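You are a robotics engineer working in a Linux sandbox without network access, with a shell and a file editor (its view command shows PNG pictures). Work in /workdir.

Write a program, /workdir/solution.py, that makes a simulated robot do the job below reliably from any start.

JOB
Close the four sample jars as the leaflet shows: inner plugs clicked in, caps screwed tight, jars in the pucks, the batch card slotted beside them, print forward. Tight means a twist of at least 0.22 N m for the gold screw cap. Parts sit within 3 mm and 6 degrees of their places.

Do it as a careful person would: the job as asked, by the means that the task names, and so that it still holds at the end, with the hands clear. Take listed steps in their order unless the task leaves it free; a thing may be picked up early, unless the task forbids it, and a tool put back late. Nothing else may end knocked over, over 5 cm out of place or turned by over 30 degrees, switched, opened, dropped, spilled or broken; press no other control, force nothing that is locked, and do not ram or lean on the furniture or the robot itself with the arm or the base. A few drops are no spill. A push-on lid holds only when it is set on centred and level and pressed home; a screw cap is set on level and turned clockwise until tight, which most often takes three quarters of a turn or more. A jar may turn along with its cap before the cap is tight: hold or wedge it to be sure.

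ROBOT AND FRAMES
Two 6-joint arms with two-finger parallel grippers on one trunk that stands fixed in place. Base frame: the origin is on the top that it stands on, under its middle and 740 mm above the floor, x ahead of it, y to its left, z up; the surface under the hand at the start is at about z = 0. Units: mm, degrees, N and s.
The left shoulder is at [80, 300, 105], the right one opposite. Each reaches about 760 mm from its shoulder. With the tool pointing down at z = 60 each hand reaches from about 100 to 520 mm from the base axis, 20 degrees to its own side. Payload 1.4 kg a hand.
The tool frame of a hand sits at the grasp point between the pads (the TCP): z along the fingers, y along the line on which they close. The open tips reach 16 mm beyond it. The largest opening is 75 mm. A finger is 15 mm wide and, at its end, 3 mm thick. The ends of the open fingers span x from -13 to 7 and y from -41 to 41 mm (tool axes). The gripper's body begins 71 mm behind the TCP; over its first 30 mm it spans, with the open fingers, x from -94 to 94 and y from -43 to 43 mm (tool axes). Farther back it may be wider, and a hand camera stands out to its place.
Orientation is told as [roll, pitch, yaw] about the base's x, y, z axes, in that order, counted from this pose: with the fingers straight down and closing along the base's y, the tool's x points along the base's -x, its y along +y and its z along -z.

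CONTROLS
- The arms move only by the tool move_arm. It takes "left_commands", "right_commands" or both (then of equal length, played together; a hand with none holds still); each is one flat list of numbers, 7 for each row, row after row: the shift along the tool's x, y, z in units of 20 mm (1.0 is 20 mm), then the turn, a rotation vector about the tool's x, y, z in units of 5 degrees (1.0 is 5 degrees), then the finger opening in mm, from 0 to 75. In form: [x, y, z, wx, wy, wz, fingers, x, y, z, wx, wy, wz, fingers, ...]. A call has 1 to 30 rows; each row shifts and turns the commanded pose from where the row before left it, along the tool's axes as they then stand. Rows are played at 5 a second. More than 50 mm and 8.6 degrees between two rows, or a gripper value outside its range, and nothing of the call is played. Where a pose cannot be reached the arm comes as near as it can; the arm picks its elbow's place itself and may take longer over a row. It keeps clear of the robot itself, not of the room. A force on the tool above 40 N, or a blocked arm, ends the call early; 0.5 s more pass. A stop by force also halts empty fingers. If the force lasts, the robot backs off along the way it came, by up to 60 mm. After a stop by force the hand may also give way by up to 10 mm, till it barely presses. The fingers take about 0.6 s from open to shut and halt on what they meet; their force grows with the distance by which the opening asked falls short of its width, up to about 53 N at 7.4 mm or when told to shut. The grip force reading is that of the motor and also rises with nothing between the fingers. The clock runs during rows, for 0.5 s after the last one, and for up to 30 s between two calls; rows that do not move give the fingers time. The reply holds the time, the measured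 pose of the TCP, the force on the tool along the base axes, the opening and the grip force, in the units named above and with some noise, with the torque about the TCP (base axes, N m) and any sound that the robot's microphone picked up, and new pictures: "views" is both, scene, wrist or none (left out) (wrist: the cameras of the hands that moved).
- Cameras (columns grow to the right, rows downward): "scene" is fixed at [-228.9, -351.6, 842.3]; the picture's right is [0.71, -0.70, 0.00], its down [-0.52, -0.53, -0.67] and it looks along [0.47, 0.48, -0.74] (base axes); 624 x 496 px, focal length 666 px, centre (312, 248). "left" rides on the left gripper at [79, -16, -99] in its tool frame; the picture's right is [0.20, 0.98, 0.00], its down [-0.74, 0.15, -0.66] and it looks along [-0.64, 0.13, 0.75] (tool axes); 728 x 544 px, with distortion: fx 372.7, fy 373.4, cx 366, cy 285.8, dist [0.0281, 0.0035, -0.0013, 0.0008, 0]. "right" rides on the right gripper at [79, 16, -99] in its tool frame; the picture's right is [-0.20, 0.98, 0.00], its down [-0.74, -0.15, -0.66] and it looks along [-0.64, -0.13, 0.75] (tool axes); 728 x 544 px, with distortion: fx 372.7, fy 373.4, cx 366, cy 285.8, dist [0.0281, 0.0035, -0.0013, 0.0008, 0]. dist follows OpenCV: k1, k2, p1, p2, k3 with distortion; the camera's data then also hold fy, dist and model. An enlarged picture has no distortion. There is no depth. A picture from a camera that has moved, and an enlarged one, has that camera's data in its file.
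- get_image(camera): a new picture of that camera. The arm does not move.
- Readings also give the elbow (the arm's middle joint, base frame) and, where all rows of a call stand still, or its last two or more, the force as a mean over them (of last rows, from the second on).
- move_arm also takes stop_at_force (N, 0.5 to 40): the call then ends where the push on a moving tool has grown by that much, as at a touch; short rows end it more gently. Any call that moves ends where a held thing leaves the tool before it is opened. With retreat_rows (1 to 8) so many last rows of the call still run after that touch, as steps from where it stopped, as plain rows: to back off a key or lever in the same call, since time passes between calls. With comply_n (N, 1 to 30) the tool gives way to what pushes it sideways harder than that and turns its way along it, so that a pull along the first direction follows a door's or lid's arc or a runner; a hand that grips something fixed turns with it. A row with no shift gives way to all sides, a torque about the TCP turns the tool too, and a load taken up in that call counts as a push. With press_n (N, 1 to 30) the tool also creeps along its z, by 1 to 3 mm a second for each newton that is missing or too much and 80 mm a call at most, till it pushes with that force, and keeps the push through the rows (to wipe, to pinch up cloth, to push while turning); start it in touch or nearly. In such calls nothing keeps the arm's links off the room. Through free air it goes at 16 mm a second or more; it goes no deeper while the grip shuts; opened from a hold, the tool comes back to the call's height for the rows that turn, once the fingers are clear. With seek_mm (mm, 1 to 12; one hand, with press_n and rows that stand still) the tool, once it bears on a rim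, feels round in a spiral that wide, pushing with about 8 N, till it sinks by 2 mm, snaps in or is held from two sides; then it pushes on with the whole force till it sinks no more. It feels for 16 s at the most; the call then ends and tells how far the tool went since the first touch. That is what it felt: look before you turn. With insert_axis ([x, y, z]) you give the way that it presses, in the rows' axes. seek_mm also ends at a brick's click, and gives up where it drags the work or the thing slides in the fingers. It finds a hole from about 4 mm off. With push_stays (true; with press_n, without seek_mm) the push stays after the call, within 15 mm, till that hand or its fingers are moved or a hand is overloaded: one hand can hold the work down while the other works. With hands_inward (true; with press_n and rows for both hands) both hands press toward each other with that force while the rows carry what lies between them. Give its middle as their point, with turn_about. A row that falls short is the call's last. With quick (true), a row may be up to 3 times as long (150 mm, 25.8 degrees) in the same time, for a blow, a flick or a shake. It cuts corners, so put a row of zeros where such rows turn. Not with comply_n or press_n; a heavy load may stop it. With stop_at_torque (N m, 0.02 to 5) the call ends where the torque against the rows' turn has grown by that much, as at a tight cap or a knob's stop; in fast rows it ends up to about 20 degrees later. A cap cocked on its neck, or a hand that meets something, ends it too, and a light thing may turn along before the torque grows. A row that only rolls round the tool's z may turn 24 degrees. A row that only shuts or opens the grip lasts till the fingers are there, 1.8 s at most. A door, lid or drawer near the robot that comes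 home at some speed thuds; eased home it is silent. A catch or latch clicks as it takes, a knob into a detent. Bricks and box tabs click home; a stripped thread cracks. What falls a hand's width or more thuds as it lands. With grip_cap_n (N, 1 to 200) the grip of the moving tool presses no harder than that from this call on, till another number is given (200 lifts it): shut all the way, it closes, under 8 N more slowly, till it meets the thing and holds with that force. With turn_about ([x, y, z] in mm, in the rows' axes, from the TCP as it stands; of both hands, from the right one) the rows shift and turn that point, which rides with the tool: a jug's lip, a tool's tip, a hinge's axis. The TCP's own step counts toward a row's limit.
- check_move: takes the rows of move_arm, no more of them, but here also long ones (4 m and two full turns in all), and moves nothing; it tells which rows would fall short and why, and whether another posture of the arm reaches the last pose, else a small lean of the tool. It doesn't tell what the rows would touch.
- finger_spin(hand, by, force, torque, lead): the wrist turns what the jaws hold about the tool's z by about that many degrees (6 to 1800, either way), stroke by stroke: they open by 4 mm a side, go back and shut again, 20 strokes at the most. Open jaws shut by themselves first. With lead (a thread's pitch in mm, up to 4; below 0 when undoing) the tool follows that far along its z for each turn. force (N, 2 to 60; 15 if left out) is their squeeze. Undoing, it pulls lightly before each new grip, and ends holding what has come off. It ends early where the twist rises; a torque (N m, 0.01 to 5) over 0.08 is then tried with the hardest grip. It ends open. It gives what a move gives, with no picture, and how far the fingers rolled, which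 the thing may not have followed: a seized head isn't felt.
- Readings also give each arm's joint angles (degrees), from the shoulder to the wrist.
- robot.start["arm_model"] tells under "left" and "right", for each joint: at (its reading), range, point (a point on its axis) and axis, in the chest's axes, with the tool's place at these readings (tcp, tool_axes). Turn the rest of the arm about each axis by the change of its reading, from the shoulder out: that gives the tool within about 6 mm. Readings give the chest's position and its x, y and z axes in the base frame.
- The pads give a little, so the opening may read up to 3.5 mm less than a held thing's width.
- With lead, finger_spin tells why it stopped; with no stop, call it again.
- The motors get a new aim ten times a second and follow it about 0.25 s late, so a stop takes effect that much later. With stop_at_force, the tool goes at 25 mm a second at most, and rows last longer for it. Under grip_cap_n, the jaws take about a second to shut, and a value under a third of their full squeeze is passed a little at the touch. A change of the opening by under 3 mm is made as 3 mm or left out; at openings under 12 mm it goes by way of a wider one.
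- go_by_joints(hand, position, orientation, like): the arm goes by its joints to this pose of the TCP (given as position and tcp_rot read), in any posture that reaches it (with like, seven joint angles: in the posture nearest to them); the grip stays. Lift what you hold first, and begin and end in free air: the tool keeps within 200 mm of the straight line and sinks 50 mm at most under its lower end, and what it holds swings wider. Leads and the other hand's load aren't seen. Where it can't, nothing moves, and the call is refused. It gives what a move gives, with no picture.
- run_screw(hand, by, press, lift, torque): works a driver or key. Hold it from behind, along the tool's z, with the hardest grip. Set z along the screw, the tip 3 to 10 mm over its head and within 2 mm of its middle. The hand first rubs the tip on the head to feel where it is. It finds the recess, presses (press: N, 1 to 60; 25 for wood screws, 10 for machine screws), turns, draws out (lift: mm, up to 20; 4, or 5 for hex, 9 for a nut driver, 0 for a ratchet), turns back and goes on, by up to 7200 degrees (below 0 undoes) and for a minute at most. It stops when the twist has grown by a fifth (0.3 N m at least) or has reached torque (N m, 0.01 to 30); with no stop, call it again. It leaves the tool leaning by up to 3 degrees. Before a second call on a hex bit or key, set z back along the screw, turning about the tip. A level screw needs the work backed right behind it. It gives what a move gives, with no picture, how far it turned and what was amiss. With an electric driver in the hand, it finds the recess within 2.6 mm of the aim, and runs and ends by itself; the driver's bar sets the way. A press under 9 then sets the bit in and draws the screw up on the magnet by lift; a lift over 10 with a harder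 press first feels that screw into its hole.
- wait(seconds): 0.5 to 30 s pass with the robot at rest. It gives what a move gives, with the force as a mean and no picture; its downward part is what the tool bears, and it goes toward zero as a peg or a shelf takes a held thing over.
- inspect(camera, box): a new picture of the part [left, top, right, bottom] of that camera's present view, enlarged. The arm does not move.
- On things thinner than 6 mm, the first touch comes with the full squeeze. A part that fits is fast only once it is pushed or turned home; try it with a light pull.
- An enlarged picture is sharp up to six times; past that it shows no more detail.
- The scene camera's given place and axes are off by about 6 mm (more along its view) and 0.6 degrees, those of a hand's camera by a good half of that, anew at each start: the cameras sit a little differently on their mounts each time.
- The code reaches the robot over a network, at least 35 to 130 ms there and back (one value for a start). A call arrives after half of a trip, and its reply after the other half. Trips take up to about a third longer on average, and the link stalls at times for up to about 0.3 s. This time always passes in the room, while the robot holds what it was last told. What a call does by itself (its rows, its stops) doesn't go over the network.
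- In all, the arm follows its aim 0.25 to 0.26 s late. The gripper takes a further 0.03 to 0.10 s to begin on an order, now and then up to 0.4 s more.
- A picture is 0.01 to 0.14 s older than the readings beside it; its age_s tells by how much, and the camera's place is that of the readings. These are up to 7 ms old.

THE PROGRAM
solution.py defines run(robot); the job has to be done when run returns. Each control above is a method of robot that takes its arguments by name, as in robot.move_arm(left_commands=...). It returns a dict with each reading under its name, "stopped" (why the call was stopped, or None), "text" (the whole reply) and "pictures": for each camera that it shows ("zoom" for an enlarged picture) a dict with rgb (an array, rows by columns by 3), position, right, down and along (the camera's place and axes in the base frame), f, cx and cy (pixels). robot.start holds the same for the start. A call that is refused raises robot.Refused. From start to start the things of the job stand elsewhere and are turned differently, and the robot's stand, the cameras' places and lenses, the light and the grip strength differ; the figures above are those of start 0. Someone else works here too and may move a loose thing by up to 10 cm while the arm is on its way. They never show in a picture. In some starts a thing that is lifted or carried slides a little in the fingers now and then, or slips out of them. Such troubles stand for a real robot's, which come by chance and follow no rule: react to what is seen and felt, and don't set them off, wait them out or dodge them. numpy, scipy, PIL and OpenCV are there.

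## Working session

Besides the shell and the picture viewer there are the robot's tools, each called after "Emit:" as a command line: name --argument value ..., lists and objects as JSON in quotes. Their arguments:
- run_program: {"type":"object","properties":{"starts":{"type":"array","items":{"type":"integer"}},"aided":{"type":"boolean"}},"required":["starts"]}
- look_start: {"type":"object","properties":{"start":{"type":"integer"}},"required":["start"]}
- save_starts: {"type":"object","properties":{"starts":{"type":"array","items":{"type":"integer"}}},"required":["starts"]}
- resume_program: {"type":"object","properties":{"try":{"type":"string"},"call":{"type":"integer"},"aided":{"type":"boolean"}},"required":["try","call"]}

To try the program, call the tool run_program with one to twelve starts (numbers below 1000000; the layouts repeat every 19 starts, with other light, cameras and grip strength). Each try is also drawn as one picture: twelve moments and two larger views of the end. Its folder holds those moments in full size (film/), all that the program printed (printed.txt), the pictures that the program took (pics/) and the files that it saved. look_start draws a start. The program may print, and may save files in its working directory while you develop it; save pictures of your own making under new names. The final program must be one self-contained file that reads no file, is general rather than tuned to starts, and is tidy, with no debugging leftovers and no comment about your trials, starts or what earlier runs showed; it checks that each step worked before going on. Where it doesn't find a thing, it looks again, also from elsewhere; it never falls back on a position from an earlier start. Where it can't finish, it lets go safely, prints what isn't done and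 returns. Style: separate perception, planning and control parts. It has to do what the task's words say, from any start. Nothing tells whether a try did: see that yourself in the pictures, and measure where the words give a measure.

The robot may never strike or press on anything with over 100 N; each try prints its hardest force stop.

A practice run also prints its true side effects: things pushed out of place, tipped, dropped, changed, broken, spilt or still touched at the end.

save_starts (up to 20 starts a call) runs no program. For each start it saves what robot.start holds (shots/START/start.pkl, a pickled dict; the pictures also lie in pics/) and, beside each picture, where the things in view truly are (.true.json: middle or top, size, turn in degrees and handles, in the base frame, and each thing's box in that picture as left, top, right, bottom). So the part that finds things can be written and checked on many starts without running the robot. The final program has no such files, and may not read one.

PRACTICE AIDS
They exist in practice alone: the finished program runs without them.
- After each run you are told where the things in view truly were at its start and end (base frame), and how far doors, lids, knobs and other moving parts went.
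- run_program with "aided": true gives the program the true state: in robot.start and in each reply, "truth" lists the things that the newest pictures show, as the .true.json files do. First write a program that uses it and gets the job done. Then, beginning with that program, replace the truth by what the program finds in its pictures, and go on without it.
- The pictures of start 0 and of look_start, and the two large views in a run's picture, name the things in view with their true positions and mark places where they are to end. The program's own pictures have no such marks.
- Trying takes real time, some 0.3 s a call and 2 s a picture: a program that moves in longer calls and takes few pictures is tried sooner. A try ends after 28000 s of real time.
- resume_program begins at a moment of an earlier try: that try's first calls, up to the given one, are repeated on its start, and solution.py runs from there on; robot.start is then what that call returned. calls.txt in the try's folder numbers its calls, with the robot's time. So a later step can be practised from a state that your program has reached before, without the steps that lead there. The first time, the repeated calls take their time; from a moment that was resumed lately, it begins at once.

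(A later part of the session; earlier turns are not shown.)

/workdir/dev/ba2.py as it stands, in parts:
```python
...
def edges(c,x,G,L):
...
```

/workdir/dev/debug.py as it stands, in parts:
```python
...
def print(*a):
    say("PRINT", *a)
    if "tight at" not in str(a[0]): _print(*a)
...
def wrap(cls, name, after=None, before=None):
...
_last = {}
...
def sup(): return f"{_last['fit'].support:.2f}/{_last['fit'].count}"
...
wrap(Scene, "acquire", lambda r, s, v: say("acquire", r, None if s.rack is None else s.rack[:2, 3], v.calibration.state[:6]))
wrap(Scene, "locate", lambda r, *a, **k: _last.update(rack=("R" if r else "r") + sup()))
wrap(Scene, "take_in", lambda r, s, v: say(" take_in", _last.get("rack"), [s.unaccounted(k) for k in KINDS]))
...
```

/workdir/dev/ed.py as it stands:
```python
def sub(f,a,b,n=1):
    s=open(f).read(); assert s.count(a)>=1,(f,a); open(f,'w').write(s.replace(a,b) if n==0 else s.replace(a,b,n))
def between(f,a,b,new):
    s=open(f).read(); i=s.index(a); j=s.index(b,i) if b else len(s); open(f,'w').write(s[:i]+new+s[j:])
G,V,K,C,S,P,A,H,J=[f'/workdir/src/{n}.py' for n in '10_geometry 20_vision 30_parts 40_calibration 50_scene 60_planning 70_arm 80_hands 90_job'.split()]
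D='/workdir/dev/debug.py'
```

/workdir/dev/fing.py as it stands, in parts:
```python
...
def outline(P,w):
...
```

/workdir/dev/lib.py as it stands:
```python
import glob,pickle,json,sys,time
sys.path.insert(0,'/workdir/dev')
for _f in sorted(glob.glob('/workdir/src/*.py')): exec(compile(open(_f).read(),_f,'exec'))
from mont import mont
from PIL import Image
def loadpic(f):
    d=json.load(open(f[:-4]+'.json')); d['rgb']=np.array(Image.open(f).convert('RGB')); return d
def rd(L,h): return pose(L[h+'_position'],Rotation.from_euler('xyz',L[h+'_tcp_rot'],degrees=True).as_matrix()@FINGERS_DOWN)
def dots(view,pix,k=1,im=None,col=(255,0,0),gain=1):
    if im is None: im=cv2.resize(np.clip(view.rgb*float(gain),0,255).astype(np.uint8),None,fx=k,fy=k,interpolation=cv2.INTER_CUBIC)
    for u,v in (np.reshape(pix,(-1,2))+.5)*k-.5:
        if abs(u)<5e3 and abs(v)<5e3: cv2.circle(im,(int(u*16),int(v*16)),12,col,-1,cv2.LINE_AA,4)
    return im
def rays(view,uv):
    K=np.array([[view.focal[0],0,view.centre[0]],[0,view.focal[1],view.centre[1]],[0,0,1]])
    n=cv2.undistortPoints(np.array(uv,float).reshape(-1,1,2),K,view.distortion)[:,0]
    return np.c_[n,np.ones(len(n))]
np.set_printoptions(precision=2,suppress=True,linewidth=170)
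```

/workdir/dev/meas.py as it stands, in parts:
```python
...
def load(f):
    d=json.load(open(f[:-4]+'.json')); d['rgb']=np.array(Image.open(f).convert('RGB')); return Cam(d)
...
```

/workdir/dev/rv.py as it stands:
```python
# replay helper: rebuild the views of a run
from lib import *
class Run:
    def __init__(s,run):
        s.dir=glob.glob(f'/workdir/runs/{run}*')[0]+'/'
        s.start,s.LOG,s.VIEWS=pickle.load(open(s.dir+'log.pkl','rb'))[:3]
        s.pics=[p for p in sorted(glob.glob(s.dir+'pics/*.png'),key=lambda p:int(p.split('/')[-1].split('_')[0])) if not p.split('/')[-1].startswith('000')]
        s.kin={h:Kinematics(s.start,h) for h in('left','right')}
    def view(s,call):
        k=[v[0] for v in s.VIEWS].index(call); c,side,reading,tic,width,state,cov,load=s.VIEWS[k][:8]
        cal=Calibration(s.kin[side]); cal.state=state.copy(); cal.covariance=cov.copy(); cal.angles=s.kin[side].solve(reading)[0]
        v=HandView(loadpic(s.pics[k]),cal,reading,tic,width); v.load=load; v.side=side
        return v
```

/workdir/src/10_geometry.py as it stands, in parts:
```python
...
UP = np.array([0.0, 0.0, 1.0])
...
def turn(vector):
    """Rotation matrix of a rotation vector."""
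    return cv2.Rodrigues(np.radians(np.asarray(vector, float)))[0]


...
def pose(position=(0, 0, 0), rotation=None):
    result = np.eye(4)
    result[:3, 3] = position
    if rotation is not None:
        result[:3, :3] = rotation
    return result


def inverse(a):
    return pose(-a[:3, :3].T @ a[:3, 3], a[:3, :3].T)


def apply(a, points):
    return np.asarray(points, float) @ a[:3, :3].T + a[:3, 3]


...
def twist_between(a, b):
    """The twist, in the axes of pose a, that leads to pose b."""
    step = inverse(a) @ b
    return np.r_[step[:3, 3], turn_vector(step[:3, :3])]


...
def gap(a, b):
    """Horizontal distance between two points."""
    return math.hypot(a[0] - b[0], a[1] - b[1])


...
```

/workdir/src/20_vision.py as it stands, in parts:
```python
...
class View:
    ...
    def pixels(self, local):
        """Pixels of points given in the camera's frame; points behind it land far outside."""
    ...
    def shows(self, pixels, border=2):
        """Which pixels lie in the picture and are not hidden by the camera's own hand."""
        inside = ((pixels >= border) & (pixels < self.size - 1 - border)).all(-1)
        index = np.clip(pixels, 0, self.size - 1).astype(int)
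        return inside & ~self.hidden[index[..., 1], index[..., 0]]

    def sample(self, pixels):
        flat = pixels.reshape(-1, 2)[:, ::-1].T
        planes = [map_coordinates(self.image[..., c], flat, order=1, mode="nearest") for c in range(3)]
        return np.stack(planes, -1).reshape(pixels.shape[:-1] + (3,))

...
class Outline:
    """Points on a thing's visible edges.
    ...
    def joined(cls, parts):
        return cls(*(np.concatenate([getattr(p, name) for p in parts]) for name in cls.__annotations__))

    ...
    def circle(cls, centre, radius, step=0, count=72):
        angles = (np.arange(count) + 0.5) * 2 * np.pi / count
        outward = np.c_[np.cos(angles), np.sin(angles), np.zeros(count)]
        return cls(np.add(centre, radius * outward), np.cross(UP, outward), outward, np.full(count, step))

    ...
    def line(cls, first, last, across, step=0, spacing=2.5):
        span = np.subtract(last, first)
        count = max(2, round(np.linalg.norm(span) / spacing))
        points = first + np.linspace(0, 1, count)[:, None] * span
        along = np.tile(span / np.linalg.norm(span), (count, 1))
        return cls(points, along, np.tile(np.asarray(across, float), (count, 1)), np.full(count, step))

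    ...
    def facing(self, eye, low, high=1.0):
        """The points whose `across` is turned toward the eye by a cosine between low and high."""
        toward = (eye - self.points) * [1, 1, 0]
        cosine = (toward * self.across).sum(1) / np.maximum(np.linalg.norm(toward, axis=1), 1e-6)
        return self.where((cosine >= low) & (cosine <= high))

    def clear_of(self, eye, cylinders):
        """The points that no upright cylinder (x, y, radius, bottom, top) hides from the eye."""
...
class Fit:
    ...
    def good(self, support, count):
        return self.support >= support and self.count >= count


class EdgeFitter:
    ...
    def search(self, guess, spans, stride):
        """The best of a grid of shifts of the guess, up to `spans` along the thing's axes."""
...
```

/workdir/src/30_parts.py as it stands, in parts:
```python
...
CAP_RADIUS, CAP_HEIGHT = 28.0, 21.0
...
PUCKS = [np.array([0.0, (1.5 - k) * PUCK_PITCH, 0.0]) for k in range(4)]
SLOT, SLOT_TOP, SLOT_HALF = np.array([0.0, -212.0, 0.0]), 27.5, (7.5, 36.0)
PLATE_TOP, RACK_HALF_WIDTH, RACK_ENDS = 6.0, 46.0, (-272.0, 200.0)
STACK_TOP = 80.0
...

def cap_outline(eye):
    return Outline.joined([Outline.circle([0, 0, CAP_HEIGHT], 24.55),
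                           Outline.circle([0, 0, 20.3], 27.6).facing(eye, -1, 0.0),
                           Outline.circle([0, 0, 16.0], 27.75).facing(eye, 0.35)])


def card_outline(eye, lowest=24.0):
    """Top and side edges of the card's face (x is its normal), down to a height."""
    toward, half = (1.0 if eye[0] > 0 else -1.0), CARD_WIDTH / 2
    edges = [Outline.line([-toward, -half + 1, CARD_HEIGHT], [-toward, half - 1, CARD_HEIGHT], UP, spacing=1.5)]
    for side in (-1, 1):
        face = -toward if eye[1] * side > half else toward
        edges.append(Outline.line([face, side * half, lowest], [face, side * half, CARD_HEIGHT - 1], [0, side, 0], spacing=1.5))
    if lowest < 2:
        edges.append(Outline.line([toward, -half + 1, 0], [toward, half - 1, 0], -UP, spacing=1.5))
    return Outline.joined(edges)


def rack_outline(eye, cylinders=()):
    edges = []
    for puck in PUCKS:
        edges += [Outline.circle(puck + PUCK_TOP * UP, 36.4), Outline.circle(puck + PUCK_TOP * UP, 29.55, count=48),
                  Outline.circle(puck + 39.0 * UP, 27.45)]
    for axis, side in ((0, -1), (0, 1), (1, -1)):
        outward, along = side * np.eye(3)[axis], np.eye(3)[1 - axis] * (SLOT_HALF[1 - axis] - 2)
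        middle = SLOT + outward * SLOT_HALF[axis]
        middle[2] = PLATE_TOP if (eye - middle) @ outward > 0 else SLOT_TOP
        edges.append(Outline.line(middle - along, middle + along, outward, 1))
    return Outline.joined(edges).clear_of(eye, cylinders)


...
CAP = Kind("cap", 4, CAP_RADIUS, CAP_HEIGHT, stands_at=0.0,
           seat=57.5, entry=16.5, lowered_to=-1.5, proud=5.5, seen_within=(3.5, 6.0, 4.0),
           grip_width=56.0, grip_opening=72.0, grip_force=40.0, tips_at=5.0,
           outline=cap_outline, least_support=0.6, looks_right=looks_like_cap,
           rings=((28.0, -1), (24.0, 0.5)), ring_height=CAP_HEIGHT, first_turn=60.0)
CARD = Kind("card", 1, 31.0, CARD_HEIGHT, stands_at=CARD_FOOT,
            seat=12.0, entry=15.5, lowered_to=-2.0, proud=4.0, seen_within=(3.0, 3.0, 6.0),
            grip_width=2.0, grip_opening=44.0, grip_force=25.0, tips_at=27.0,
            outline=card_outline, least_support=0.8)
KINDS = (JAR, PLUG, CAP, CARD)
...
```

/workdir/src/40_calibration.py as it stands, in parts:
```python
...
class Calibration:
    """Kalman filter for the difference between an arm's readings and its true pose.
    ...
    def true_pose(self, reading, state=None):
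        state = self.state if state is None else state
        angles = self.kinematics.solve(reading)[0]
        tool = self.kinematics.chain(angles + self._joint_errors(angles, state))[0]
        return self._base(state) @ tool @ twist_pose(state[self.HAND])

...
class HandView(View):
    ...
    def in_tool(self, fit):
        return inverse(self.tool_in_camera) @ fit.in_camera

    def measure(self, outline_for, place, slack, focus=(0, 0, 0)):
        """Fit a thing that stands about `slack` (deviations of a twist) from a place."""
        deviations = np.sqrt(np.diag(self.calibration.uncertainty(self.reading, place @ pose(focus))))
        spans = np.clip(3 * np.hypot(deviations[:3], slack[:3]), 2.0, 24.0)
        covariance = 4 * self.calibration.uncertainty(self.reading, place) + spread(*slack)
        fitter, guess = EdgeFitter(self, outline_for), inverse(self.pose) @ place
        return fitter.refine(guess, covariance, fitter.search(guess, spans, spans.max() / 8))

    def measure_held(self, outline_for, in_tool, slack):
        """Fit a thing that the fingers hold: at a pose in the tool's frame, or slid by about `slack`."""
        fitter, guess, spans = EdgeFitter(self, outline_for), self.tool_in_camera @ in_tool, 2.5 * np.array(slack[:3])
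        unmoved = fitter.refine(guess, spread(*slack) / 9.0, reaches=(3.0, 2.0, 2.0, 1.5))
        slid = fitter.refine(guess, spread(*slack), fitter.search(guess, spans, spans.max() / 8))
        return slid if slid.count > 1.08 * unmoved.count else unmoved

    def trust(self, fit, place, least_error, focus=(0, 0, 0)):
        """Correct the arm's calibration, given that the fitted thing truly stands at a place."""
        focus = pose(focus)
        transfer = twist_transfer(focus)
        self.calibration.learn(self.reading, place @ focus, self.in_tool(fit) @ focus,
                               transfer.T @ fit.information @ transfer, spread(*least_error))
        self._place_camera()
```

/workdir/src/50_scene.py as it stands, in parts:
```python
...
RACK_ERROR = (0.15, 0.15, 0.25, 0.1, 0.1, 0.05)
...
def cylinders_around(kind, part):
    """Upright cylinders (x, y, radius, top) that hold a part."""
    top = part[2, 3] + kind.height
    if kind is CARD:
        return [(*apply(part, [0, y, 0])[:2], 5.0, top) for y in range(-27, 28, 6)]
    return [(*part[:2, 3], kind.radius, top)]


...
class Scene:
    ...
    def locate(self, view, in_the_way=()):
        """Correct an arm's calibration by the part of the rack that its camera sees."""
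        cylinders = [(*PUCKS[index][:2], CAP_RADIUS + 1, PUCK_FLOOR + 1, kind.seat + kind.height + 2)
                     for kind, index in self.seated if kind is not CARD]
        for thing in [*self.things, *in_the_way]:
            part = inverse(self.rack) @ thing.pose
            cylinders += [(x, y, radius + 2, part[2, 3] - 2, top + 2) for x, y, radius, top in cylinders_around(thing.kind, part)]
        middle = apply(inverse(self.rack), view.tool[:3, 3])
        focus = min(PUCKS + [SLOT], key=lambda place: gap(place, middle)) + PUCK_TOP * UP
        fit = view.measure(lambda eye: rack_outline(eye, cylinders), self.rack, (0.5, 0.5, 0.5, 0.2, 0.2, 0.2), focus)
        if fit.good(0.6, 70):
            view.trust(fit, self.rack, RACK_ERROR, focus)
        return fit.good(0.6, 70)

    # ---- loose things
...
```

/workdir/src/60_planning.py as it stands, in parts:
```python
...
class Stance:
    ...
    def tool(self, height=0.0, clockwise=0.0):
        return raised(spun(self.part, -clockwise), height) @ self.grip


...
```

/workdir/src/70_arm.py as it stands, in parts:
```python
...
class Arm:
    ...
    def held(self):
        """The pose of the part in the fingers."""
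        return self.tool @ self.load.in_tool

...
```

```bash
cd /workdir/dev && ls ../shots | head -30 | tr '\n' ' '; ls ../shots/0/pics; python3 - <<'E'
import json,glob
for f in sorted(glob.glob('/workdir/shots/13/pics/*scene*.true.json')):
    for t in json.load(open(f)) if isinstance(json.load(open(f)),list) else json.load(open(f))['things']: print({k:v for k,v in t.items() if k not in('box',)})
E
```

```text
0 1 10 11 12 13 14 15 16 17 18 2 3 4 5 6 7 8 9 000_left.json
000_left.png
000_left.true.json
000_right.json
000_right.png
000_right.true.json
000_scene.json
000_scene.png
000_scene.true.json
{'name': 'sample jar', 'centre': [295.0, 91.0, 21.0], 'size': [54.0, 54.0, 41.0], 'yaw': -120.0, 'tilt': 0, 'foot_top_z': [0.0, 41.0]}
{'name': 'sample jar', 'centre': [303.0, 207.0, 21.0], 'size': [54.0, 54.0, 41.0], 'yaw': -102.0, 'tilt': 0, 'foot_top_z': [0.0, 41.0]}
{'name': 'sample jar', 'centre': [119.0, 110.0, 21.0], 'size': [54.0, 54.0, 41.0], 'yaw': 134.0, 'tilt': 0, 'foot_top_z': [0.0, 41.0]}
{'name': 'sample jar', 'centre': [296.0, -7.0, 21.0], 'size': [54.0, 54.0, 41.0], 'yaw': 9.0, 'tilt': 0, 'foot_top_z': [0.0, 41.0]}
{'name': 'batch card', 'centre': [450.0, -233.0, 47.0], 'size': [60.0, 2.0, 70.0], 'yaw': -112.0, 'tilt': 0, 'foot_top_z': [12.0, 82.0]}
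{'name': 'white inner plug', 'centre': [276.0, 398.0, 24.0], 'size': [44.0, 44.0, 7.0], 'yaw': -107.0, 'tilt': 0, 'foot_top_z': [20.0, 27.0]}
{'name': 'gold screw cap', 'centre': [182.0, -62.0, 11.0], 'size': [56.0, 56.0, 21.0], 'yaw': 31.0, 'tilt': 0, 'foot_top_z': [0.0, 21.0]}
{'name': 'white inner plug', 'centre': [257.0, 335.0, 24.0], 'size': [44.0, 44.0, 7.0], 'yaw': -107.0, 'tilt': 0, 'foot_top_z': [20.0, 27.0]}
{'name': 'gold screw cap', 'centre': [126.0, -173.0, 11.0], 'size': [56.0, 56.0, 21.0], 'yaw': -26.0, 'tilt': 0, 'foot_top_z': [0.0, 21.0]}
{'name': 'white inner plug', 'centre': [339.0, 379.0, 24.0], 'size': [44.0, 44.0, 7.0], 'yaw': -107.0, 'tilt': 0, 'foot_top_z': [20.0, 27.0]}
{'name': 'gold screw cap', 'centre': [276.0, -86.0, 11.0], 'size': [56.0, 56.0, 21.0], 'yaw': -88.0, 'tilt': 0, 'foot_top_z': [0.0, 21.0]}
{'name': 'white inner plug', 'centre': [320.0, 316.0, 24.0], 'size': [44.0, 44.0, 7.0], 'yaw': -107.0, 'tilt': 0, 'foot_top_z': [20.0, 27.0]}
{'name': 'gold screw cap', 'centre': [222.0, -180.0, 11.0], 'size': [56.0, 56.0, 21.0], 'yaw': -98.0, 'tilt': 0, 'foot_top_z': [0.0, 21.0]}
{'name': 'card stand', 'centre': [450.0, -233.0, 14.0], 'size': [84.0, 44.0, 28.0], 'yaw': -112.0, 'tilt': 0, 'foot_top_z': [0.0, 28.0]}
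{'name': 'plug board', 'centre': [298.0, 357.0, 10.0], 'size': [132.0, 132.0, 20.0], 'yaw': -107.0, 'tilt': 0, 'foot_top_z': [0.0, 20.0]}
{'name': 'leaflet', 'centre': [649.0, 95.0, 133.0], 'size': [420.0, 193.0, 265.0], 'yaw': -89.0, 'tilt': 0, 'foot_top_z': [0.0, 265.0]}
```

```bash
cd /workdir/dev && cat > t_held.py <<'E'
# believed vs true place of held parts over the rack, with variants of the rack fit
from rv import *
import re,collections,multiprocessing as mp
KD={k.name:k for k in KINDS}
def plate():
    cs=[[-45.5,-180,5.4],[-45.5,-271.5,5.4],[45.5,-271.5,5.4],[45.5,-180,5.4]]
    out=[]
    for a,b,o in zip(cs,cs[1:],([-1,0,0],[0,-1,0],[1,0,0])):
        a,b=np.array(a),np.array(b); u=(b-a)/np.linalg.norm(b-a)
        out.append(Outline.line(a+3*u,b-3*u,o,-1,4.0))
    return Outline.joined(out)
def one(run):
    R=Run(run); SN=pickle.load(open(R.dir+'log.pkl','rb'))[3]; rack=list(SN.values())[0][1]['rack']
    txt=open(R.dir+'dev.txt').read().splitlines()
    P=[];Q=[]
    for l in txt:
        m=re.search(r'seated (jar|cap|plug).*T\[(-?\d+), (-?\d+)\]',l)
        if m and m[1]!='plug':
            q=np.array([float(m[2]),float(m[3])]); Q.append(q)
    Q=np.array(Q); S=apply(rack,PUCKS)[:,:2]
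    off=Q.mean(0)-S.mean(0); idx=np.linalg.norm(Q[:,None]-off-S,axis=2).argmin(1); P=np.array(PUCKS)[idx,:2]
    a=np.angle((np.conj((P-P.mean(0))@[1,1j])*((Q-Q.mean(0))@[1,1j])).sum()); Rm=turn([0,0,np.degrees(a)])
    true=pose(np.r_[Q.mean(0)-Rm[:2,:2]@P.mean(0),0],Rm)
    out=[]
    for l in txt:
        m=re.search(r'#(\d+)\]   held .* T\[(-?\d+), (-?\d+)\]z\[([\d.]+), ([\d.]+)\]',l)
        if not m: continue
        c=int(m[1]); T=apply(inverse(true),[float(m[2]),float(m[3]),(float(m[4])+float(m[5]))/2])
        if abs(T[0])>20: continue
        seated=[s for k,(w,s) in SN.items() if k<c][-1]['seated']
        row=[]
        for variant in range(4):
            v=R.view(c); kind=KD[v.load[0]]; it=v.load[1]
            fit=v.measure_held((lambda e:card_outline(e,0.)) if kind is CARD else kind.outline,it,(0.4,2.5,2.5,4,.4,.4) if kind is CARD else (2,2,3,4,4,.01))
            if fit.good(.5,25): it=v.in_tool(fit)
            cyl=[(*PUCKS[i][:2],29,31,KD[k].seat+KD[k].height+2) for k,i in seated if k!='card']
            part=inverse(rack)@v.tool@it
            cyl+=[(x,y,r+2,part[2,3]-2,t+2) for x,y,r,t in cylinders_around(kind,part)]
            mid=apply(inverse(rack),v.tool[:3,3]); focus=min(PUCKS+[SLOT],key=lambda p:gap(p,mid))+41*UP
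            ol=(lambda e:Outline.joined([rack_outline(e,cyl),plate().clear_of(e,cyl)])) if variant>=2 else (lambda e:rack_outline(e,cyl))
            f=v.measure(ol,rack,(.5,.5,.5,.2,.2,.2),focus)
            ok=f.good(.6,70) or (variant%2 and f.good(.7,35))
            if ok: v.trust(f,rack,RACK_ERROR,focus)
            row.append((apply(inverse(rack)@v.tool@it,[0,0,kind.height/2])-T,ok,f.support,f.count))
        out.append((run,c,kind.name,row))
    return out
if __name__=='__main__':
    res=sum(mp.Pool(6).map(one,sys.argv[1:]),[]); pickle.dump(res,open('/tmp/held.pkl','wb'))
    for k in KD:
        for name,sel in (('R',True),('r',False)):
            rows=[r for _,_,kk,r in res if kk==k and bool(r[0][1])==sel]
            if not rows: continue
            for var in range(4):
                E=np.array([r[var][0] for r in rows]); d=np.hypot(E[:,0],E[:,1])
                print(k,name,len(rows),'var',var,'ok',sum(bool(r[var][1]) for r in rows),'mean',E.mean(0),'sd',E.std(0),'xy 50/90/max',np.percentile(d,[50,90,100]))
E
nproc; time python3 t_held.py 028_start19 028_start20 028_start22 028_start23 028_start24 028_start26 028_start27 028_start29 028_start30 028_start31 028_start32
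```

```text
2
jar R 85 var 0 ok 85 mean [ 0.14  0.19 -0.08] sd [0.46 0.38 0.33] xy 50/90/max [0.54 0.92 1.33]
jar R 85 var 1 ok 85 mean [ 0.14  0.19 -0.08] sd [0.46 0.38 0.33] xy 50/90/max [0.54 0.92 1.33]
jar R 85 var 2 ok 85 mean [ 0.12  0.19 -0.05] sd [0.46 0.38 0.3 ] xy 50/90/max [0.54 0.95 1.34]
jar R 85 var 3 ok 85 mean [ 0.12  0.19 -0.05] sd [0.46 0.38 0.3 ] xy 50/90/max [0.54 0.95 1.34]
jar r 1 var 0 ok 0 mean [0.44 1.26 0.37] sd [0. 0. 0.] xy 50/90/max [1.34 1.34 1.34]
jar r 1 var 1 ok 0 mean [0.44 1.26 0.37] sd [0. 0. 0.] xy 50/90/max [1.34 1.34 1.34]
jar r 1 var 2 ok 0 mean [0.44 1.26 0.37] sd [0. 0. 0.] xy 50/90/max [1.34 1.34 1.34]
jar r 1 var 3 ok 0 mean [0.44 1.26 0.37] sd [0. 0. 0.] xy 50/90/max [1.34 1.34 1.34]
plug R 86 var 0 ok 86 mean [-0.26  0.22  0.12] sd [0.5  0.37 0.27] xy 50/90/max [0.6  1.06 1.47]
plug R 86 var 1 ok 86 mean [-0.26  0.22  0.12] sd [0.5  0.37 0.27] xy 50/90/max [0.6  1.06 1.47]
plug R 86 var 2 ok 86 mean [-0.25  0.22  0.12] sd [0.51 0.36 0.26] xy 50/90/max [0.59 1.07 1.48]
plug R 86 var 3 ok 86 mean [-0.25  0.22  0.12] sd [0.51 0.36 0.26] xy 50/90/max [0.59 1.07 1.48]
cap R 67 var 0 ok 67 mean [ 1.27  0.67 -1.39] sd [1.62 0.47 1.6 ] xy 50/90/max [1.13 1.9  7.11]
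cap R 67 var 1 ok 67 mean [ 1.27  0.67 -1.39] sd [1.62 0.47 1.6 ] xy 50/90/max [1.13 1.9  7.11]
cap R 67 var 2 ok 67 mean [ 1.25  0.67 -1.35] sd [1.63 0.47 1.61] xy 50/90/max [1.11 1.84 7.11]
cap R 67 var 3 ok 67 mean [ 1.25  0.67 -1.35] sd [1.63 0.47 1.61] xy 50/90/max [1.11 1.84 7.11]
cap r 43 var 0 ok 0 mean [ 0.3   1.87 -0.4 ] sd [0.85 0.92 0.68] xy 50/90/max [2.03 3.12 4.27]
cap r 43 var 1 ok 28 mean [ 0.68  1.34 -0.6 ] sd [0.46 0.63 0.57] xy 50/90/max [1.59 2.35 2.82]
cap r 43 var 2 ok 2 mean [ 0.29  1.88 -0.41] sd [0.84 0.91 0.69] xy 50/90/max [2.03 3.12 4.27]
cap r 43 var 3 ok 29 mean [ 0.67  1.34 -0.6 ] sd [0.47 0.63 0.57] xy 50/90/max [1.59 2.29 2.82]
card R 2 var 0 ok 2 mean [ 0.59 -0.36  0.32] sd [0.04 1.   0.19] xy 50/90/max [1.18 1.41 1.47]
card R 2 var 1 ok 2 mean [ 0.59 -0.36  0.32] sd [0.04 1.   0.19] xy 50/90/max [1.18 1.41 1.47]
card R 2 var 2 ok 2 mean [ 0.67 -0.87  0.76] sd [0.07 0.86 0.12] xy 50/90/max [1.29 1.72 1.83]
card R 2 var 3 ok 2 mean [ 0.67 -0.87  0.76] sd [0.07 0.86 0.12] xy 50/90/max [1.29 1.72 1.83]
card r 30 var 0 ok 0 mean [-1.25  0.87 -0.99] sd [0.94 0.76 0.66] xy 50/90/max [1.69 2.8  3.82]
card r 30 var 1 ok 26 mean [-0.27  0.33 -0.99] sd [0.71 1.04 0.77] xy 50/90/max [0.75 2.19 3.87]
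card r 30 var 2 ok 30 mean [-0.06  0.1  -0.39] sd [0.5  0.85 0.75] xy 50/90/max [0.92 1.29 2.11]
card r 30 var 3 ok 30 mean [-0.06  0.1  -0.39] sd [0.5  0.85 0.75] xy 50/90/max [0.92 1.29 2.11]
real	2m58.857s
user	5m47.822s
sys	0m2.199s
```

```bash
cd /workdir/dev && cat > t_bias.py <<'E'
from rv import *
res=pickle.load(open('/tmp/held.pkl','rb')); runs={}
import collections; out=collections.defaultdict(list)
for run,c,k,row in res:
    if run not in runs:
        R=Run(run); runs[run]=(R,list(pickle.load(open(R.dir+'log.pkl','rb'))[3].values())[0][1]['rack'])
    R,rack=runs[run]; v=[x for x in R.VIEWS if x[0]==c][0]
    cal=Calibration(R.kin[v[1]]); cal.state=v[5]; tool=cal.true_pose(v[2]); cam=tool@inverse(v[3]); it=v[7][1]
    e=rack[:3,:3]@row[3][0]; p=(tool@it)[:3,3]+10*UP; ray=p-cam[:3,3]; ray/=np.linalg.norm(ray)
    side=np.cross(UP,ray); side/=np.linalg.norm(side); up=np.cross(ray,side)
    if row[3][1]: out[k].append((e@ray,e@side,e@up,np.degrees(np.arcsin(-ray[2])),row[3][3],int(run[-2:]),c))
for k,r in out.items():
    r=np.array(r); print(k,len(r),'median ray/side/up',np.median(r[:,:3],0),'mad',1.48*np.median(abs(r[:,:3]-np.median(r[:,:3],0)),0))
r=np.array(out['cap'])
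for lo,hi in((0,35),(35,42),(42,50),(50,90)):
    m=(r[:,3]>=lo)&(r[:,3]<hi); print(lo,hi,m.sum(),np.median(r[m,:3],0) if m.sum() else '')
print(r[np.abs(r[:,0])>2.5])
E
python3 t_bias.py; sed -n '/== the cap of puck 1/,/== the cap of puck 2/p' ../runs/028_start23/dev.txt | cut -c1-200 | head -14; ls ../runs/028_start23/*held*
```

```text
jar 85 median ray/side/up [-0.09  0.29 -0.13] mad [0.39 0.38 0.29]
plug 86 median ray/side/up [-0.32  0.14 -0.11] mad [0.37 0.46 0.23]
cap 96 median ray/side/up [1.48 0.02 0.02] mad [0.46 0.44 0.28]
card 32 median ray/side/up [ 0.15 -0.   -0.16] mad [1.27 0.52 0.5 ]
0 35 27 [ 1.84 -0.3   0.08]
35 42 17 [1.39 0.1  0.04]
42 50 49 [1.43 0.22 0.  ]
50 90 3 [ 1.12  0.31 -0.11]
[[  8.28  -1.43  -2.03  30.16  77.    23.   317.  ]
 [  8.42  -0.3   -2.82  31.09  78.    23.   319.  ]
 [  8.68  -0.46  -2.11  29.91  75.    23.   325.  ]
 [  9.45  -0.95  -2.22  30.17  84.    23.   327.  ]
 [  8.96  -0.87  -1.8   30.54  76.    23.   333.  ]
 [  8.5   -0.3   -2.51  30.56  80.    23.   335.  ]
 [  2.66  -0.17   0.17  34.93  74.    29.   553.  ]]
[489 #301] == the cap of puck 1 real 629
[495 #303] PLAN left cap [ 288.  -203.3    0. ] -> [420.8 165.2  57.5] merit 9.2 lean 26 grip [-6.2  0.  22.9] heading 0 
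[504 #306]   confirm cap True 0.82/112 r0.98/57 [ 289.1 -203.7    0. ] moved [ 1.1 -0.4  0. ] T[296, -205]z[0.0, 21.0]t0y-89
[505 #308]   confirm cap True 0.76/103 r1.00/58 [ 289.6 -203.5    0. ] moved [0.6 0.2 0. ] T[296, -205]z[0.0, 21.0]t0y-89
[511 #313]   grip w 54.8 36.3
[511 #313]   tips at 9.5
[516 #317]   held 0.71/87 [ 4.4 -0.8 -6.1  0.4  0.6 -0. ] R0.73/77 w 54.8 at [426.9 164.7  96.1] t1 T[420, 165]z[91.0, 113.0]t1y-15
[517 #319]   held 0.67/83 [-0.1  0.1 -0.   0.   0.2  0. ] R0.70/78 w 54.8 at [422.3 167.7  89.2] t1 T[416, 167]z[85.0, 107.0]t1y-14
[523 #325]   held 0.64/79 [ 0.6 -0.  -0.2 -0.2 -0.3  0. ] R0.71/75 w 54.8 at [421.9 164.8 104.3] t1 T[415, 164]z[99.0, 122.0]t2y-14
[524 #327]   held 0.67/83 [ 0.5  0.  -0.2 -0.1 -0.2  0. ] R0.71/84 w 54.8 at [420.6 165.5  91.3] t1 T[413, 165]z[87.0, 109.0]t1y-14
[531 #333]   held 0.65/81 [-0.3 -0.   0.1  0.1  0.1 -0. ] R0.70/76 w 54.8 at [420.3 163.5 103.9] t0 T[413, 163]z[99.0, 121.0]t1y-14
[532 #335]   held 0.68/84 [-0.3 -0.   0.1  0.2  0.1 -0. ] R0.65/80 w 54.8 at [419.4 163.9  91.5] t0 T[413, 163]z[87.0, 109.0]t1y-14
[541 #344] PRINT the cap of puck 1: the cap did not go down into its place
[541 #344]   RECOVER
../runs/028_start23/o0163_held.jpg
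../runs/028_start23/o0319_held.jpg
../runs/028_start23/o0325_held.jpg
../runs/028_start23/o0327_held.jpg
../runs/028_start23/o0333_held.jpg
../runs/028_start23/o0335_held.jpg
../runs/028_start23/o0667_held.jpg
../runs/028_start23/o0669_held.jpg
```

```bash
cd /workdir/dev && cat > t_capheld.py <<'E'
from rv import *
ims=[]
for run,c in (('028_start23',317),('028_start32',442),('028_start32',498),('028_start24',None)):
    R=Run(run)
    if c is None: c=[v[0] for v in R.VIEWS if v[7] and v[7][0]=='cap'][0]
    v=R.view(c); it=v.load[1]
    fit=v.measure_held(CAP.outline,it,(2,2,3,4,4,.01))
    pix=v.pixels(apply(fit.in_camera,CAP.outline(inverse(fit.in_camera)[:3,3]).points))
    g=v.tool_in_camera@it; pix0=v.pixels(apply(g,CAP.outline(inverse(g)[:3,3]).points))
    im=dots(v,pix[v.shows(pix)],3); im=dots(v,pix0[v.shows(pix0)],3,im,(0,0,255))
    m=(pix.mean(0)*3).astype(int); ims.append(im[max(0,m[1]-330):m[1]+330,m[0]-400:m[0]+400][:660,:800]); print(run,c,fit.support,fit.count,twist_between(it,v.in_tool(fit)),ims[-1].shape)
ims=[cv2.copyMakeBorder(i,0,660-i.shape[0],0,800-i.shape[1],0) for i in ims]
Image.fromarray(np.vstack([np.hstack(ims[:2]),np.hstack(ims[2:])])).save('/workdir/v/a.png')
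E
python3 t_capheld.py
```

```text
028_start23 317 0.7073170731707317 87 [ 4.38 -0.78 -6.1   0.36  0.57 -0.  ] (660, 800, 3)
028_start32 442 0.8571428571428571 96 [ 0.07  1.3  -0.22 -0.55 -1.    0.  ] (660, 800, 3)
028_start32 498 0.839622641509434 89 [ 0.1   0.4   0.   -0.15 -0.03 -0.  ] (660, 800, 3)
028_start24 255 0.944954128440367 103 [ 0.21  0.51 -0.17  0.19 -0.42 -0.  ] (660, 800, 3)
```

View /workdir/v/a.png

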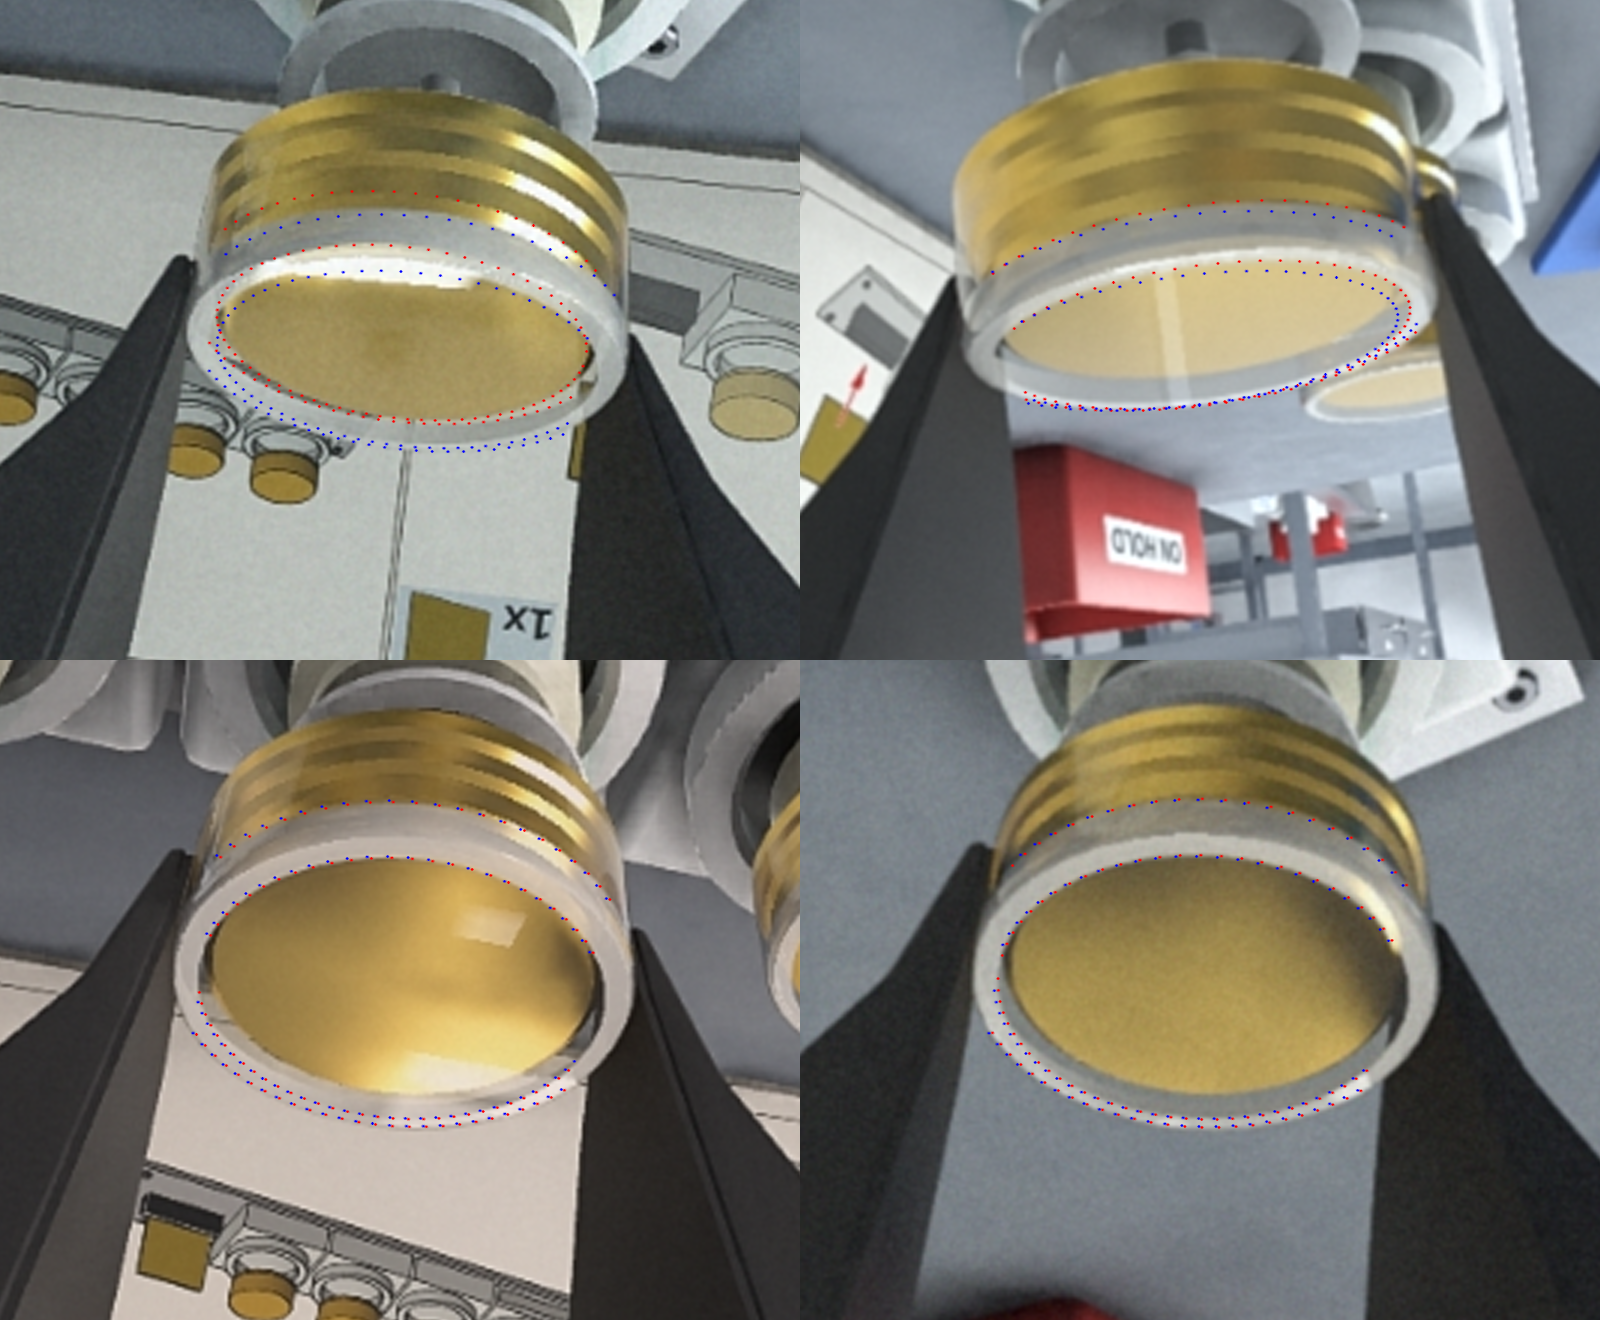

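```bash
cd /workdir/dev && cat > t_capedge.py <<'E'
from rv import *
def ol(eye,s=0.989):
    return Outline.joined([Outline.circle([0, 0, CAP_HEIGHT], 24.55*s),
                           Outline.circle([0, 0, 20.3], 27.6*s).facing(eye, -1, 0.0),
                           Outline.circle([0, 0, 16.0], 27.75*s).facing(eye, 0.35)])
rows=[]
for run in sys.argv[1:]:
    R=Run(run)
    for v0 in R.VIEWS:
        if not(v0[7] and v0[7][0]=='cap'): continue
        v=R.view(v0[0]); fit=v.measure_held(ol,v.load[1],(2,2,3,4,4,.01))
        if fit.support<.84: continue
        eye=inverse(fit.in_camera)[:3,3]
        for lo,hi in((.35,.6),(.6,.85),(.85,1)):
            o=Outline.circle([0,0,0],27.0).facing(eye,lo,hi); zs=np.arange(-5,5,.1)
            col=v.sample(v.pixels(apply(fit.in_camera,o.points[:,None]+zs[:,None]*UP)))
            sl=np.sqrt((np.gradient(col,axis=1)**2).mean(2)); k=sl.argmax(1)
            t=eye-o.points; slope=t[:,2]/((t*o.across).sum(1))
            rows.append((lo,np.median(zs[k]),np.median(slope),np.mean(abs(zs[k]-np.median(zs[k]))<.4)))
r=np.array(rows)
for lo in(.35,.6,.85):
    m=r[:,0]==lo; print(lo,m.sum(),np.percentile(r[m,1],[10,25,50,75,90]),'slope',np.percentile(r[m,2],[10,50,90]),'agree',np.percentile(r[m,3],[10,50,90]))
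m=abs(r[:,1]-np.median(r[:,1]))<1.5; print(np.polyfit(r[m,2],r[m,1],1))
E
python3 t_capedge.py 028_start19 028_start20 028_start22 028_start24 028_start26 028_start27 028_start29 028_start30 028_start31 028_start32
```

```text
0.35 51 [-1.45 -0.9  -0.25  0.42  1.1 ] slope [1.21 2.59 2.7 ] agree [0.   0.33 0.67]
0.6 51 [-0.8  -0.6  -0.35  0.8   2.3 ] slope [0.85 1.8  1.88] agree [0.   0.5  0.83]
0.85 51 [-2.2  -1.03 -0.5  -0.3  -0.1 ] slope [0.68 1.47 1.52] agree [0.2 0.5 1. ]
[-0.01 -0.39]
```

```bash
cd /workdir/dev && cat t_survey.py | head -50; (time python3 t_survey.py c 028_start19 028_start20 028_start22 028_start23 028_start24 028_start26 028_start27 028_start28 028_start29 028_start30 028_start31 028_start32) 2>&1 | tail -12
```

```text
# detection rates in the first survey of runs: python3 t_survey.py kinds run...
from rv import *
import re
def truth(n):
    T={}
    for f in glob.glob(f'../shots/{n%19}/**/*.true.json',recursive=True):
        for t in json.load(open(f))['things']: T[(t['name'],tuple(t['centre'][:2]))]=t
    return list(T.values())
def survey_calls(R):
    out=[]
    for l in open(R.dir+'dev.txt'):
        if '== the jar' in l: break
        if 'take_in' in l: out.append(int(re.search(r'#(\d+)',l).group(1)))
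    return out
if __name__=='__main__':
  for run in sys.argv[2:]:
    R=Run(run); n=int(R.dir.split('start')[-1][:-1]); T=truth(n); V=[R.view(c) for c in survey_calls(R)]; print(run,len(V))
    for k in (JAR,PLUG,CAP):
        if k.name[0] not in sys.argv[1]: continue
        t0=time.time(); tr=[t for t in T if t['name'].endswith(k.name)]; hits=[[] for t in tr]; false=[]
        for i,v in enumerate(V):
            F=[f for h in {k.stands_at,0.} for f in find_round_parts(v,k,area_around(v.pose[:3,3],450.),h)]; got=set()
            for f in distinct(F):
                dd=[gap(f.position,t['centre']) for t in tr]; j=np.argmin(dd)
                if dd[j]<33: hits[j].append(f'{i}:{f.quality*100:.0f}'+('' if abs(f.position[2]-tr[j]['foot_top_z'][0])<8 else 'Z')); got.add(j)
                else: false.append(f'{i}:{f.position[0]:.0f},{f.position[1]:.0f}/{f.quality*100:.0f}')
            for j,t in enumerate(tr):
                p=pose([*t['centre'][:2],k.stands_at]); pts=apply(p,Outline.circle([0,0,k.ring_height],k.radius).points); way=v.pose[:3,3]-p[:3,3]
                if j not in got and v.shows(v.project(pts)).mean()>.8 and np.linalg.norm(way)<500 and way[2]>.52*np.linalg.norm(way): hits[j].append(f'({i})')
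        print(' ',k.name,' | '.join(' '.join(x) for x in hits),' FALSE',' '.join(false),f'{(time.time()-t0)/len(V):.2f}s')
028_start29 11
  cap 1:63 2:61 3:54 | 1:50 2:53 | 1:59 | 10:79  FALSE  0.30s
028_start30 15
  cap 1:52 13:73 (14) | 14:76 | 0:49 1:57 10:60 11:72 12:54 13:62 14:48 | 10:72 13:60 14:71  FALSE  0.29s
028_start31 11
  cap 1:52 2:57 3:49 | 1:57 2:57 | 0:50 1:55 10:75 | 10:74  FALSE  0.27s
028_start32 11
  cap 1:70 2:63 3:59 | 1:53 2:54 | 1:61 | 1:54 2:55  FALSE  0.25s

real	0m45.644s
user	0m45.679s
sys	0m0.521s
```

```bash
cd /workdir && rm -rf src_old4 && cp -r src src_old4 && cd dev && RUNS="028_start19 028_start20 028_start22 028_start23 028_start24 028_start26 028_start27 028_start28 028_start29 028_start30 028_start31 028_start32"; python3 t_survey.py c $RUNS > /tmp/c0.txt; python3 - <<'E'
from ed import *
between(K,'def cap_outline','def card_outline','''def cap_outline(eye):
    return Outline.joined([Outline.circle([0, 0, CAP_HEIGHT], 24.3),
                           Outline.circle([0, 0, 20.3], 27.3).facing(eye, -1, 0.0),
                           Outline.circle([0, 0, 16.0], 27.45).facing(eye, 0.35),
                           Outline.circle([0, 0, 0], 27.3).facing(eye, 0.5)])


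''')
sub(K,'''    return Outline.joined(edges).clear_of(eye, cylinders)
''','''    across, end = RACK_HALF_WIDTH, RACK_ENDS[0]
    edges += [Outline.line([side * across, end + 3, PLATE_TOP], [side * across, end + 88, PLATE_TOP], [side, 0, 0], -1, 4.0)
              for side in (-1, 1)]
    edges.append(Outline.line([3 - across, end, PLATE_TOP], [across - 3, end, PLATE_TOP], [0, -1, 0], -1, 4.0))
    return Outline.joined(edges).clear_of(eye, cylinders)
''')
sub(K,'PLATE_TOP, RACK_HALF_WIDTH, RACK_ENDS = 6.0, 46.0, (-272.0, 200.0)','PLATE_TOP, RACK_HALF_WIDTH, RACK_ENDS = 5.6, 45.5, (-271.5, 200.0)')
sub(S,'''        if fit.good(0.6, 70):
            view.trust(fit, self.rack, RACK_ERROR, focus)
        return fit.good(0.6, 70)
''','''        if fit.good(0.6, 70) or fit.good(0.7, 35):
            view.trust(fit, self.rack, RACK_ERROR, focus)
''')
sub(D,'''wrap(Scene, "locate", lambda r, *a, **k: _last.update(rack=("R" if r else "r") + sup()))''','''wrap(Scene, "locate", lambda r, *a, **k: _last.update(rack=("R" if _last["fit"].good(.6, 70) or _last["fit"].good(.7, 35) else "r") + sup()))''')
E
python3 t_survey.py c $RUNS > /tmp/c1.txt; paste -d'\n' /tmp/c0.txt /tmp/c1.txt | grep cap | cut -c1-150; grep -n "locate(" ../src/*
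```

```text
  cap 1:65 2:61 3:55 | 1:54 2:59 3:49 | 1:52 10:73 | 10:73  FALSE  0.33s
  cap 1:60 2:54 3:51 | 1:46 2:52 3:54 | 1:47 10:70 | 10:64  FALSE  0.36s
  cap 3:82 4:71 5:65 11:45 (12) | 1:77 2:71 3:67 (12) (13) | 1:72 2:68 3:75 5:46 11:52 | 0:63 1:62 2:55 3:60 4:56 (10) 11:55 13:49 20:64  FALSE  0.25s
  cap 3:82 4:63 5:60 11:48 (12) | 1:77 2:63 3:59 (12) (13) | 1:72 2:62 3:64 5:47 11:48 | 0:58 1:58 2:55 3:57 4:53 10:55 11:48 12:44 13:54 20:60  FALSE
  cap 1:54 2:53 3:52 12:79 (13) | 1:54 11:74 12:71 13:74 | (13)  FALSE 2:128,-246/56 13:260,-267/78 0.29s
  cap 1:48 2:51 3:56 12:70 13:75 | 1:47 2:53 11:76 12:64 13:69 | (13)  FALSE 2:128,-244/52 13:260,-267/69 0.22s
  cap 1:52 2:52 3:48 12:75 13:67 | 14:75 | 13:76 (14) | 10:68 13:59 14:75  FALSE  0.30s
  cap (1) 2:50 3:49 12:77 13:69 | 14:76 | 13:71 (14) | 10:66 13:59 14:69  FALSE  0.24s
  cap 1:73 2:66 3:77 5:49 | 1:61 2:56 | 0:64 1:63 2:56 3:61 4:54 | 1:56  FALSE  0.30s
  cap 1:74 2:57 3:66 5:47 | 1:52 2:53 | 0:57 1:55 2:55 3:56 4:52 | 0:48 1:49  FALSE  0.27s
  cap 2:77 3:81 4:52 | 1:74 2:65 3:79 | 0:59 1:64 2:58 3:61 4:54 | 1:61  FALSE  0.24s
  cap 2:79 3:79 4:45 | 1:74 2:59 3:69 5:45 | 0:59 1:55 2:56 3:54 4:50 | 1:54  FALSE  0.25s
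  cap 1:53 2:55 12:81 14:72 | 14:81 | 1:54 2:55 12:71 13:78 14:54 | 13:69 14:71  FALSE  0.22s
  cap 1:47 2:48 12:79 14:65 | 14:79 | 1:45 2:54 12:68 13:71 14:55 | 13:61 14:73  FALSE  0.25s
  cap 2:73 3:80 | 2:80 3:71 4:50 | 0:69 1:73 2:60 3:68 4:58 10:56 | 1:62 2:59  FALSE  0.25s
  cap 2:65 3:70 | 2:71 3:62 4:53 | 0:67 1:62 2:58 3:61 4:52 10:57 | 1:56 2:55 3:59  FALSE  0.24s
  cap 1:63 2:61 3:54 | 1:50 2:53 | 1:59 | 10:79  FALSE  0.25s
  cap 1:56 2:55 3:48 | 1:46 2:49 | 1:53 | 10:79  FALSE  0.25s
  cap 1:52 13:73 (14) | 14:76 | 0:49 1:57 10:60 11:72 12:54 13:62 14:48 | 10:72 13:60 14:71  FALSE  0.20s
  cap 1:44 13:70 (14) | 14:75 | 0:46 1:48 10:61 11:65 12:51 13:56 14:53 | 10:64 13:58 14:65  FALSE  0.23s
  cap 1:52 2:57 3:49 | 1:57 2:57 | 0:50 1:55 10:75 | 10:74  FALSE  0.22s
  cap 1:45 2:49 3:56 | 1:49 2:52 | 0:47 1:50 10:71 | 10:70  FALSE  0.30s
  cap 1:70 2:63 3:59 | 1:53 2:54 | 1:61 | 1:54 2:55  FALSE  0.22s
  cap 1:59 2:55 3:53 | 1:46 2:47 | 1:52 2:69 | 1:46 2:52 3:56  FALSE  0.32s
../src/50_scene.py:75:    def locate(self, view, in_the_way=()):
../src/80_hands.py:57:        self.scene.locate(view)
../src/80_hands.py:178:        self.scene.locate(view, [Thing(load.kind, view.tool @ load.in_tool, 1.0)])
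```

```bash
cd /workdir/dev && python3 - <<'E'
from ed import *
sub('t_held.py','for variant in range(4):','for variant in (1,):')
sub('t_held.py','for var in range(4):','for var in (0,):')
sub('t_bias.py','row[3]','row[0]',0)
sub(K,'outline=cap_outline, least_support=0.6,','outline=cap_outline, least_support=0.55,')
E
time python3 t_held.py 028_start19 028_start20 028_start22 028_start23 028_start24 028_start26 028_start27 028_start29 028_start30 028_start31 028_start32; python3 t_bias.py
```

```text
jar R 85 var 0 ok 85 mean [ 0.12  0.19 -0.06] sd [0.46 0.39 0.3 ] xy 50/90/max [0.55 0.95 1.34]
jar r 1 var 0 ok 0 mean [0.44 1.26 0.37] sd [0. 0. 0.] xy 50/90/max [1.34 1.34 1.34]
plug R 86 var 0 ok 86 mean [-0.25  0.22  0.12] sd [0.5  0.37 0.26] xy 50/90/max [0.6  1.06 1.47]
cap R 95 var 0 ok 95 mean [ 0.47  0.38 -0.55] sd [1.56 0.5  1.47] xy 50/90/max [0.55 1.22 8.09]
cap r 15 var 0 ok 0 mean [0.15 0.79 0.27] sd [0.66 0.89 0.74] xy 50/90/max [1.12 1.92 2.64]
card R 32 var 0 ok 32 mean [-0.   -0.44 -0.07] sd [0.47 0.98 0.75] xy 50/90/max [1.09 1.58 2.32]
jar 85 median ray/side/up [-0.07  0.29 -0.13] mad [0.38 0.38 0.29]
plug 86 median ray/side/up [-0.33  0.15 -0.12] mad [0.36 0.46 0.23]
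cap 95 median ray/side/up [ 0.32  0.08 -0.05] mad [0.56 0.38 0.26]
card 32 median ray/side/up [-0.67 -0.05 -0.28] mad [0.73 0.38 0.46]
0 35 26 [ 0.98 -0.26 -0.03]
35 42 17 [ 0.34  0.15 -0.04]
42 50 49 [ 0.14  0.19 -0.05]
50 90 3 [-0.5   0.27 -0.2 ]
[[  6.86  -1.1   -1.4   30.16  77.    23.   317.  ]
 [  7.33   0.04  -2.28  31.09  78.    23.   319.  ]
 [  8.64  -0.37  -2.07  29.91  75.    23.   325.  ]
 [ 10.03  -0.81  -2.15  30.17  84.    23.   327.  ]
 [ 10.33  -0.73  -1.65  30.54  76.    23.   333.  ]
 [  7.82  -0.27  -2.55  30.56  80.    23.   335.  ]]
real	0m41.942s
user	1m21.401s
sys	0m0.936s
```

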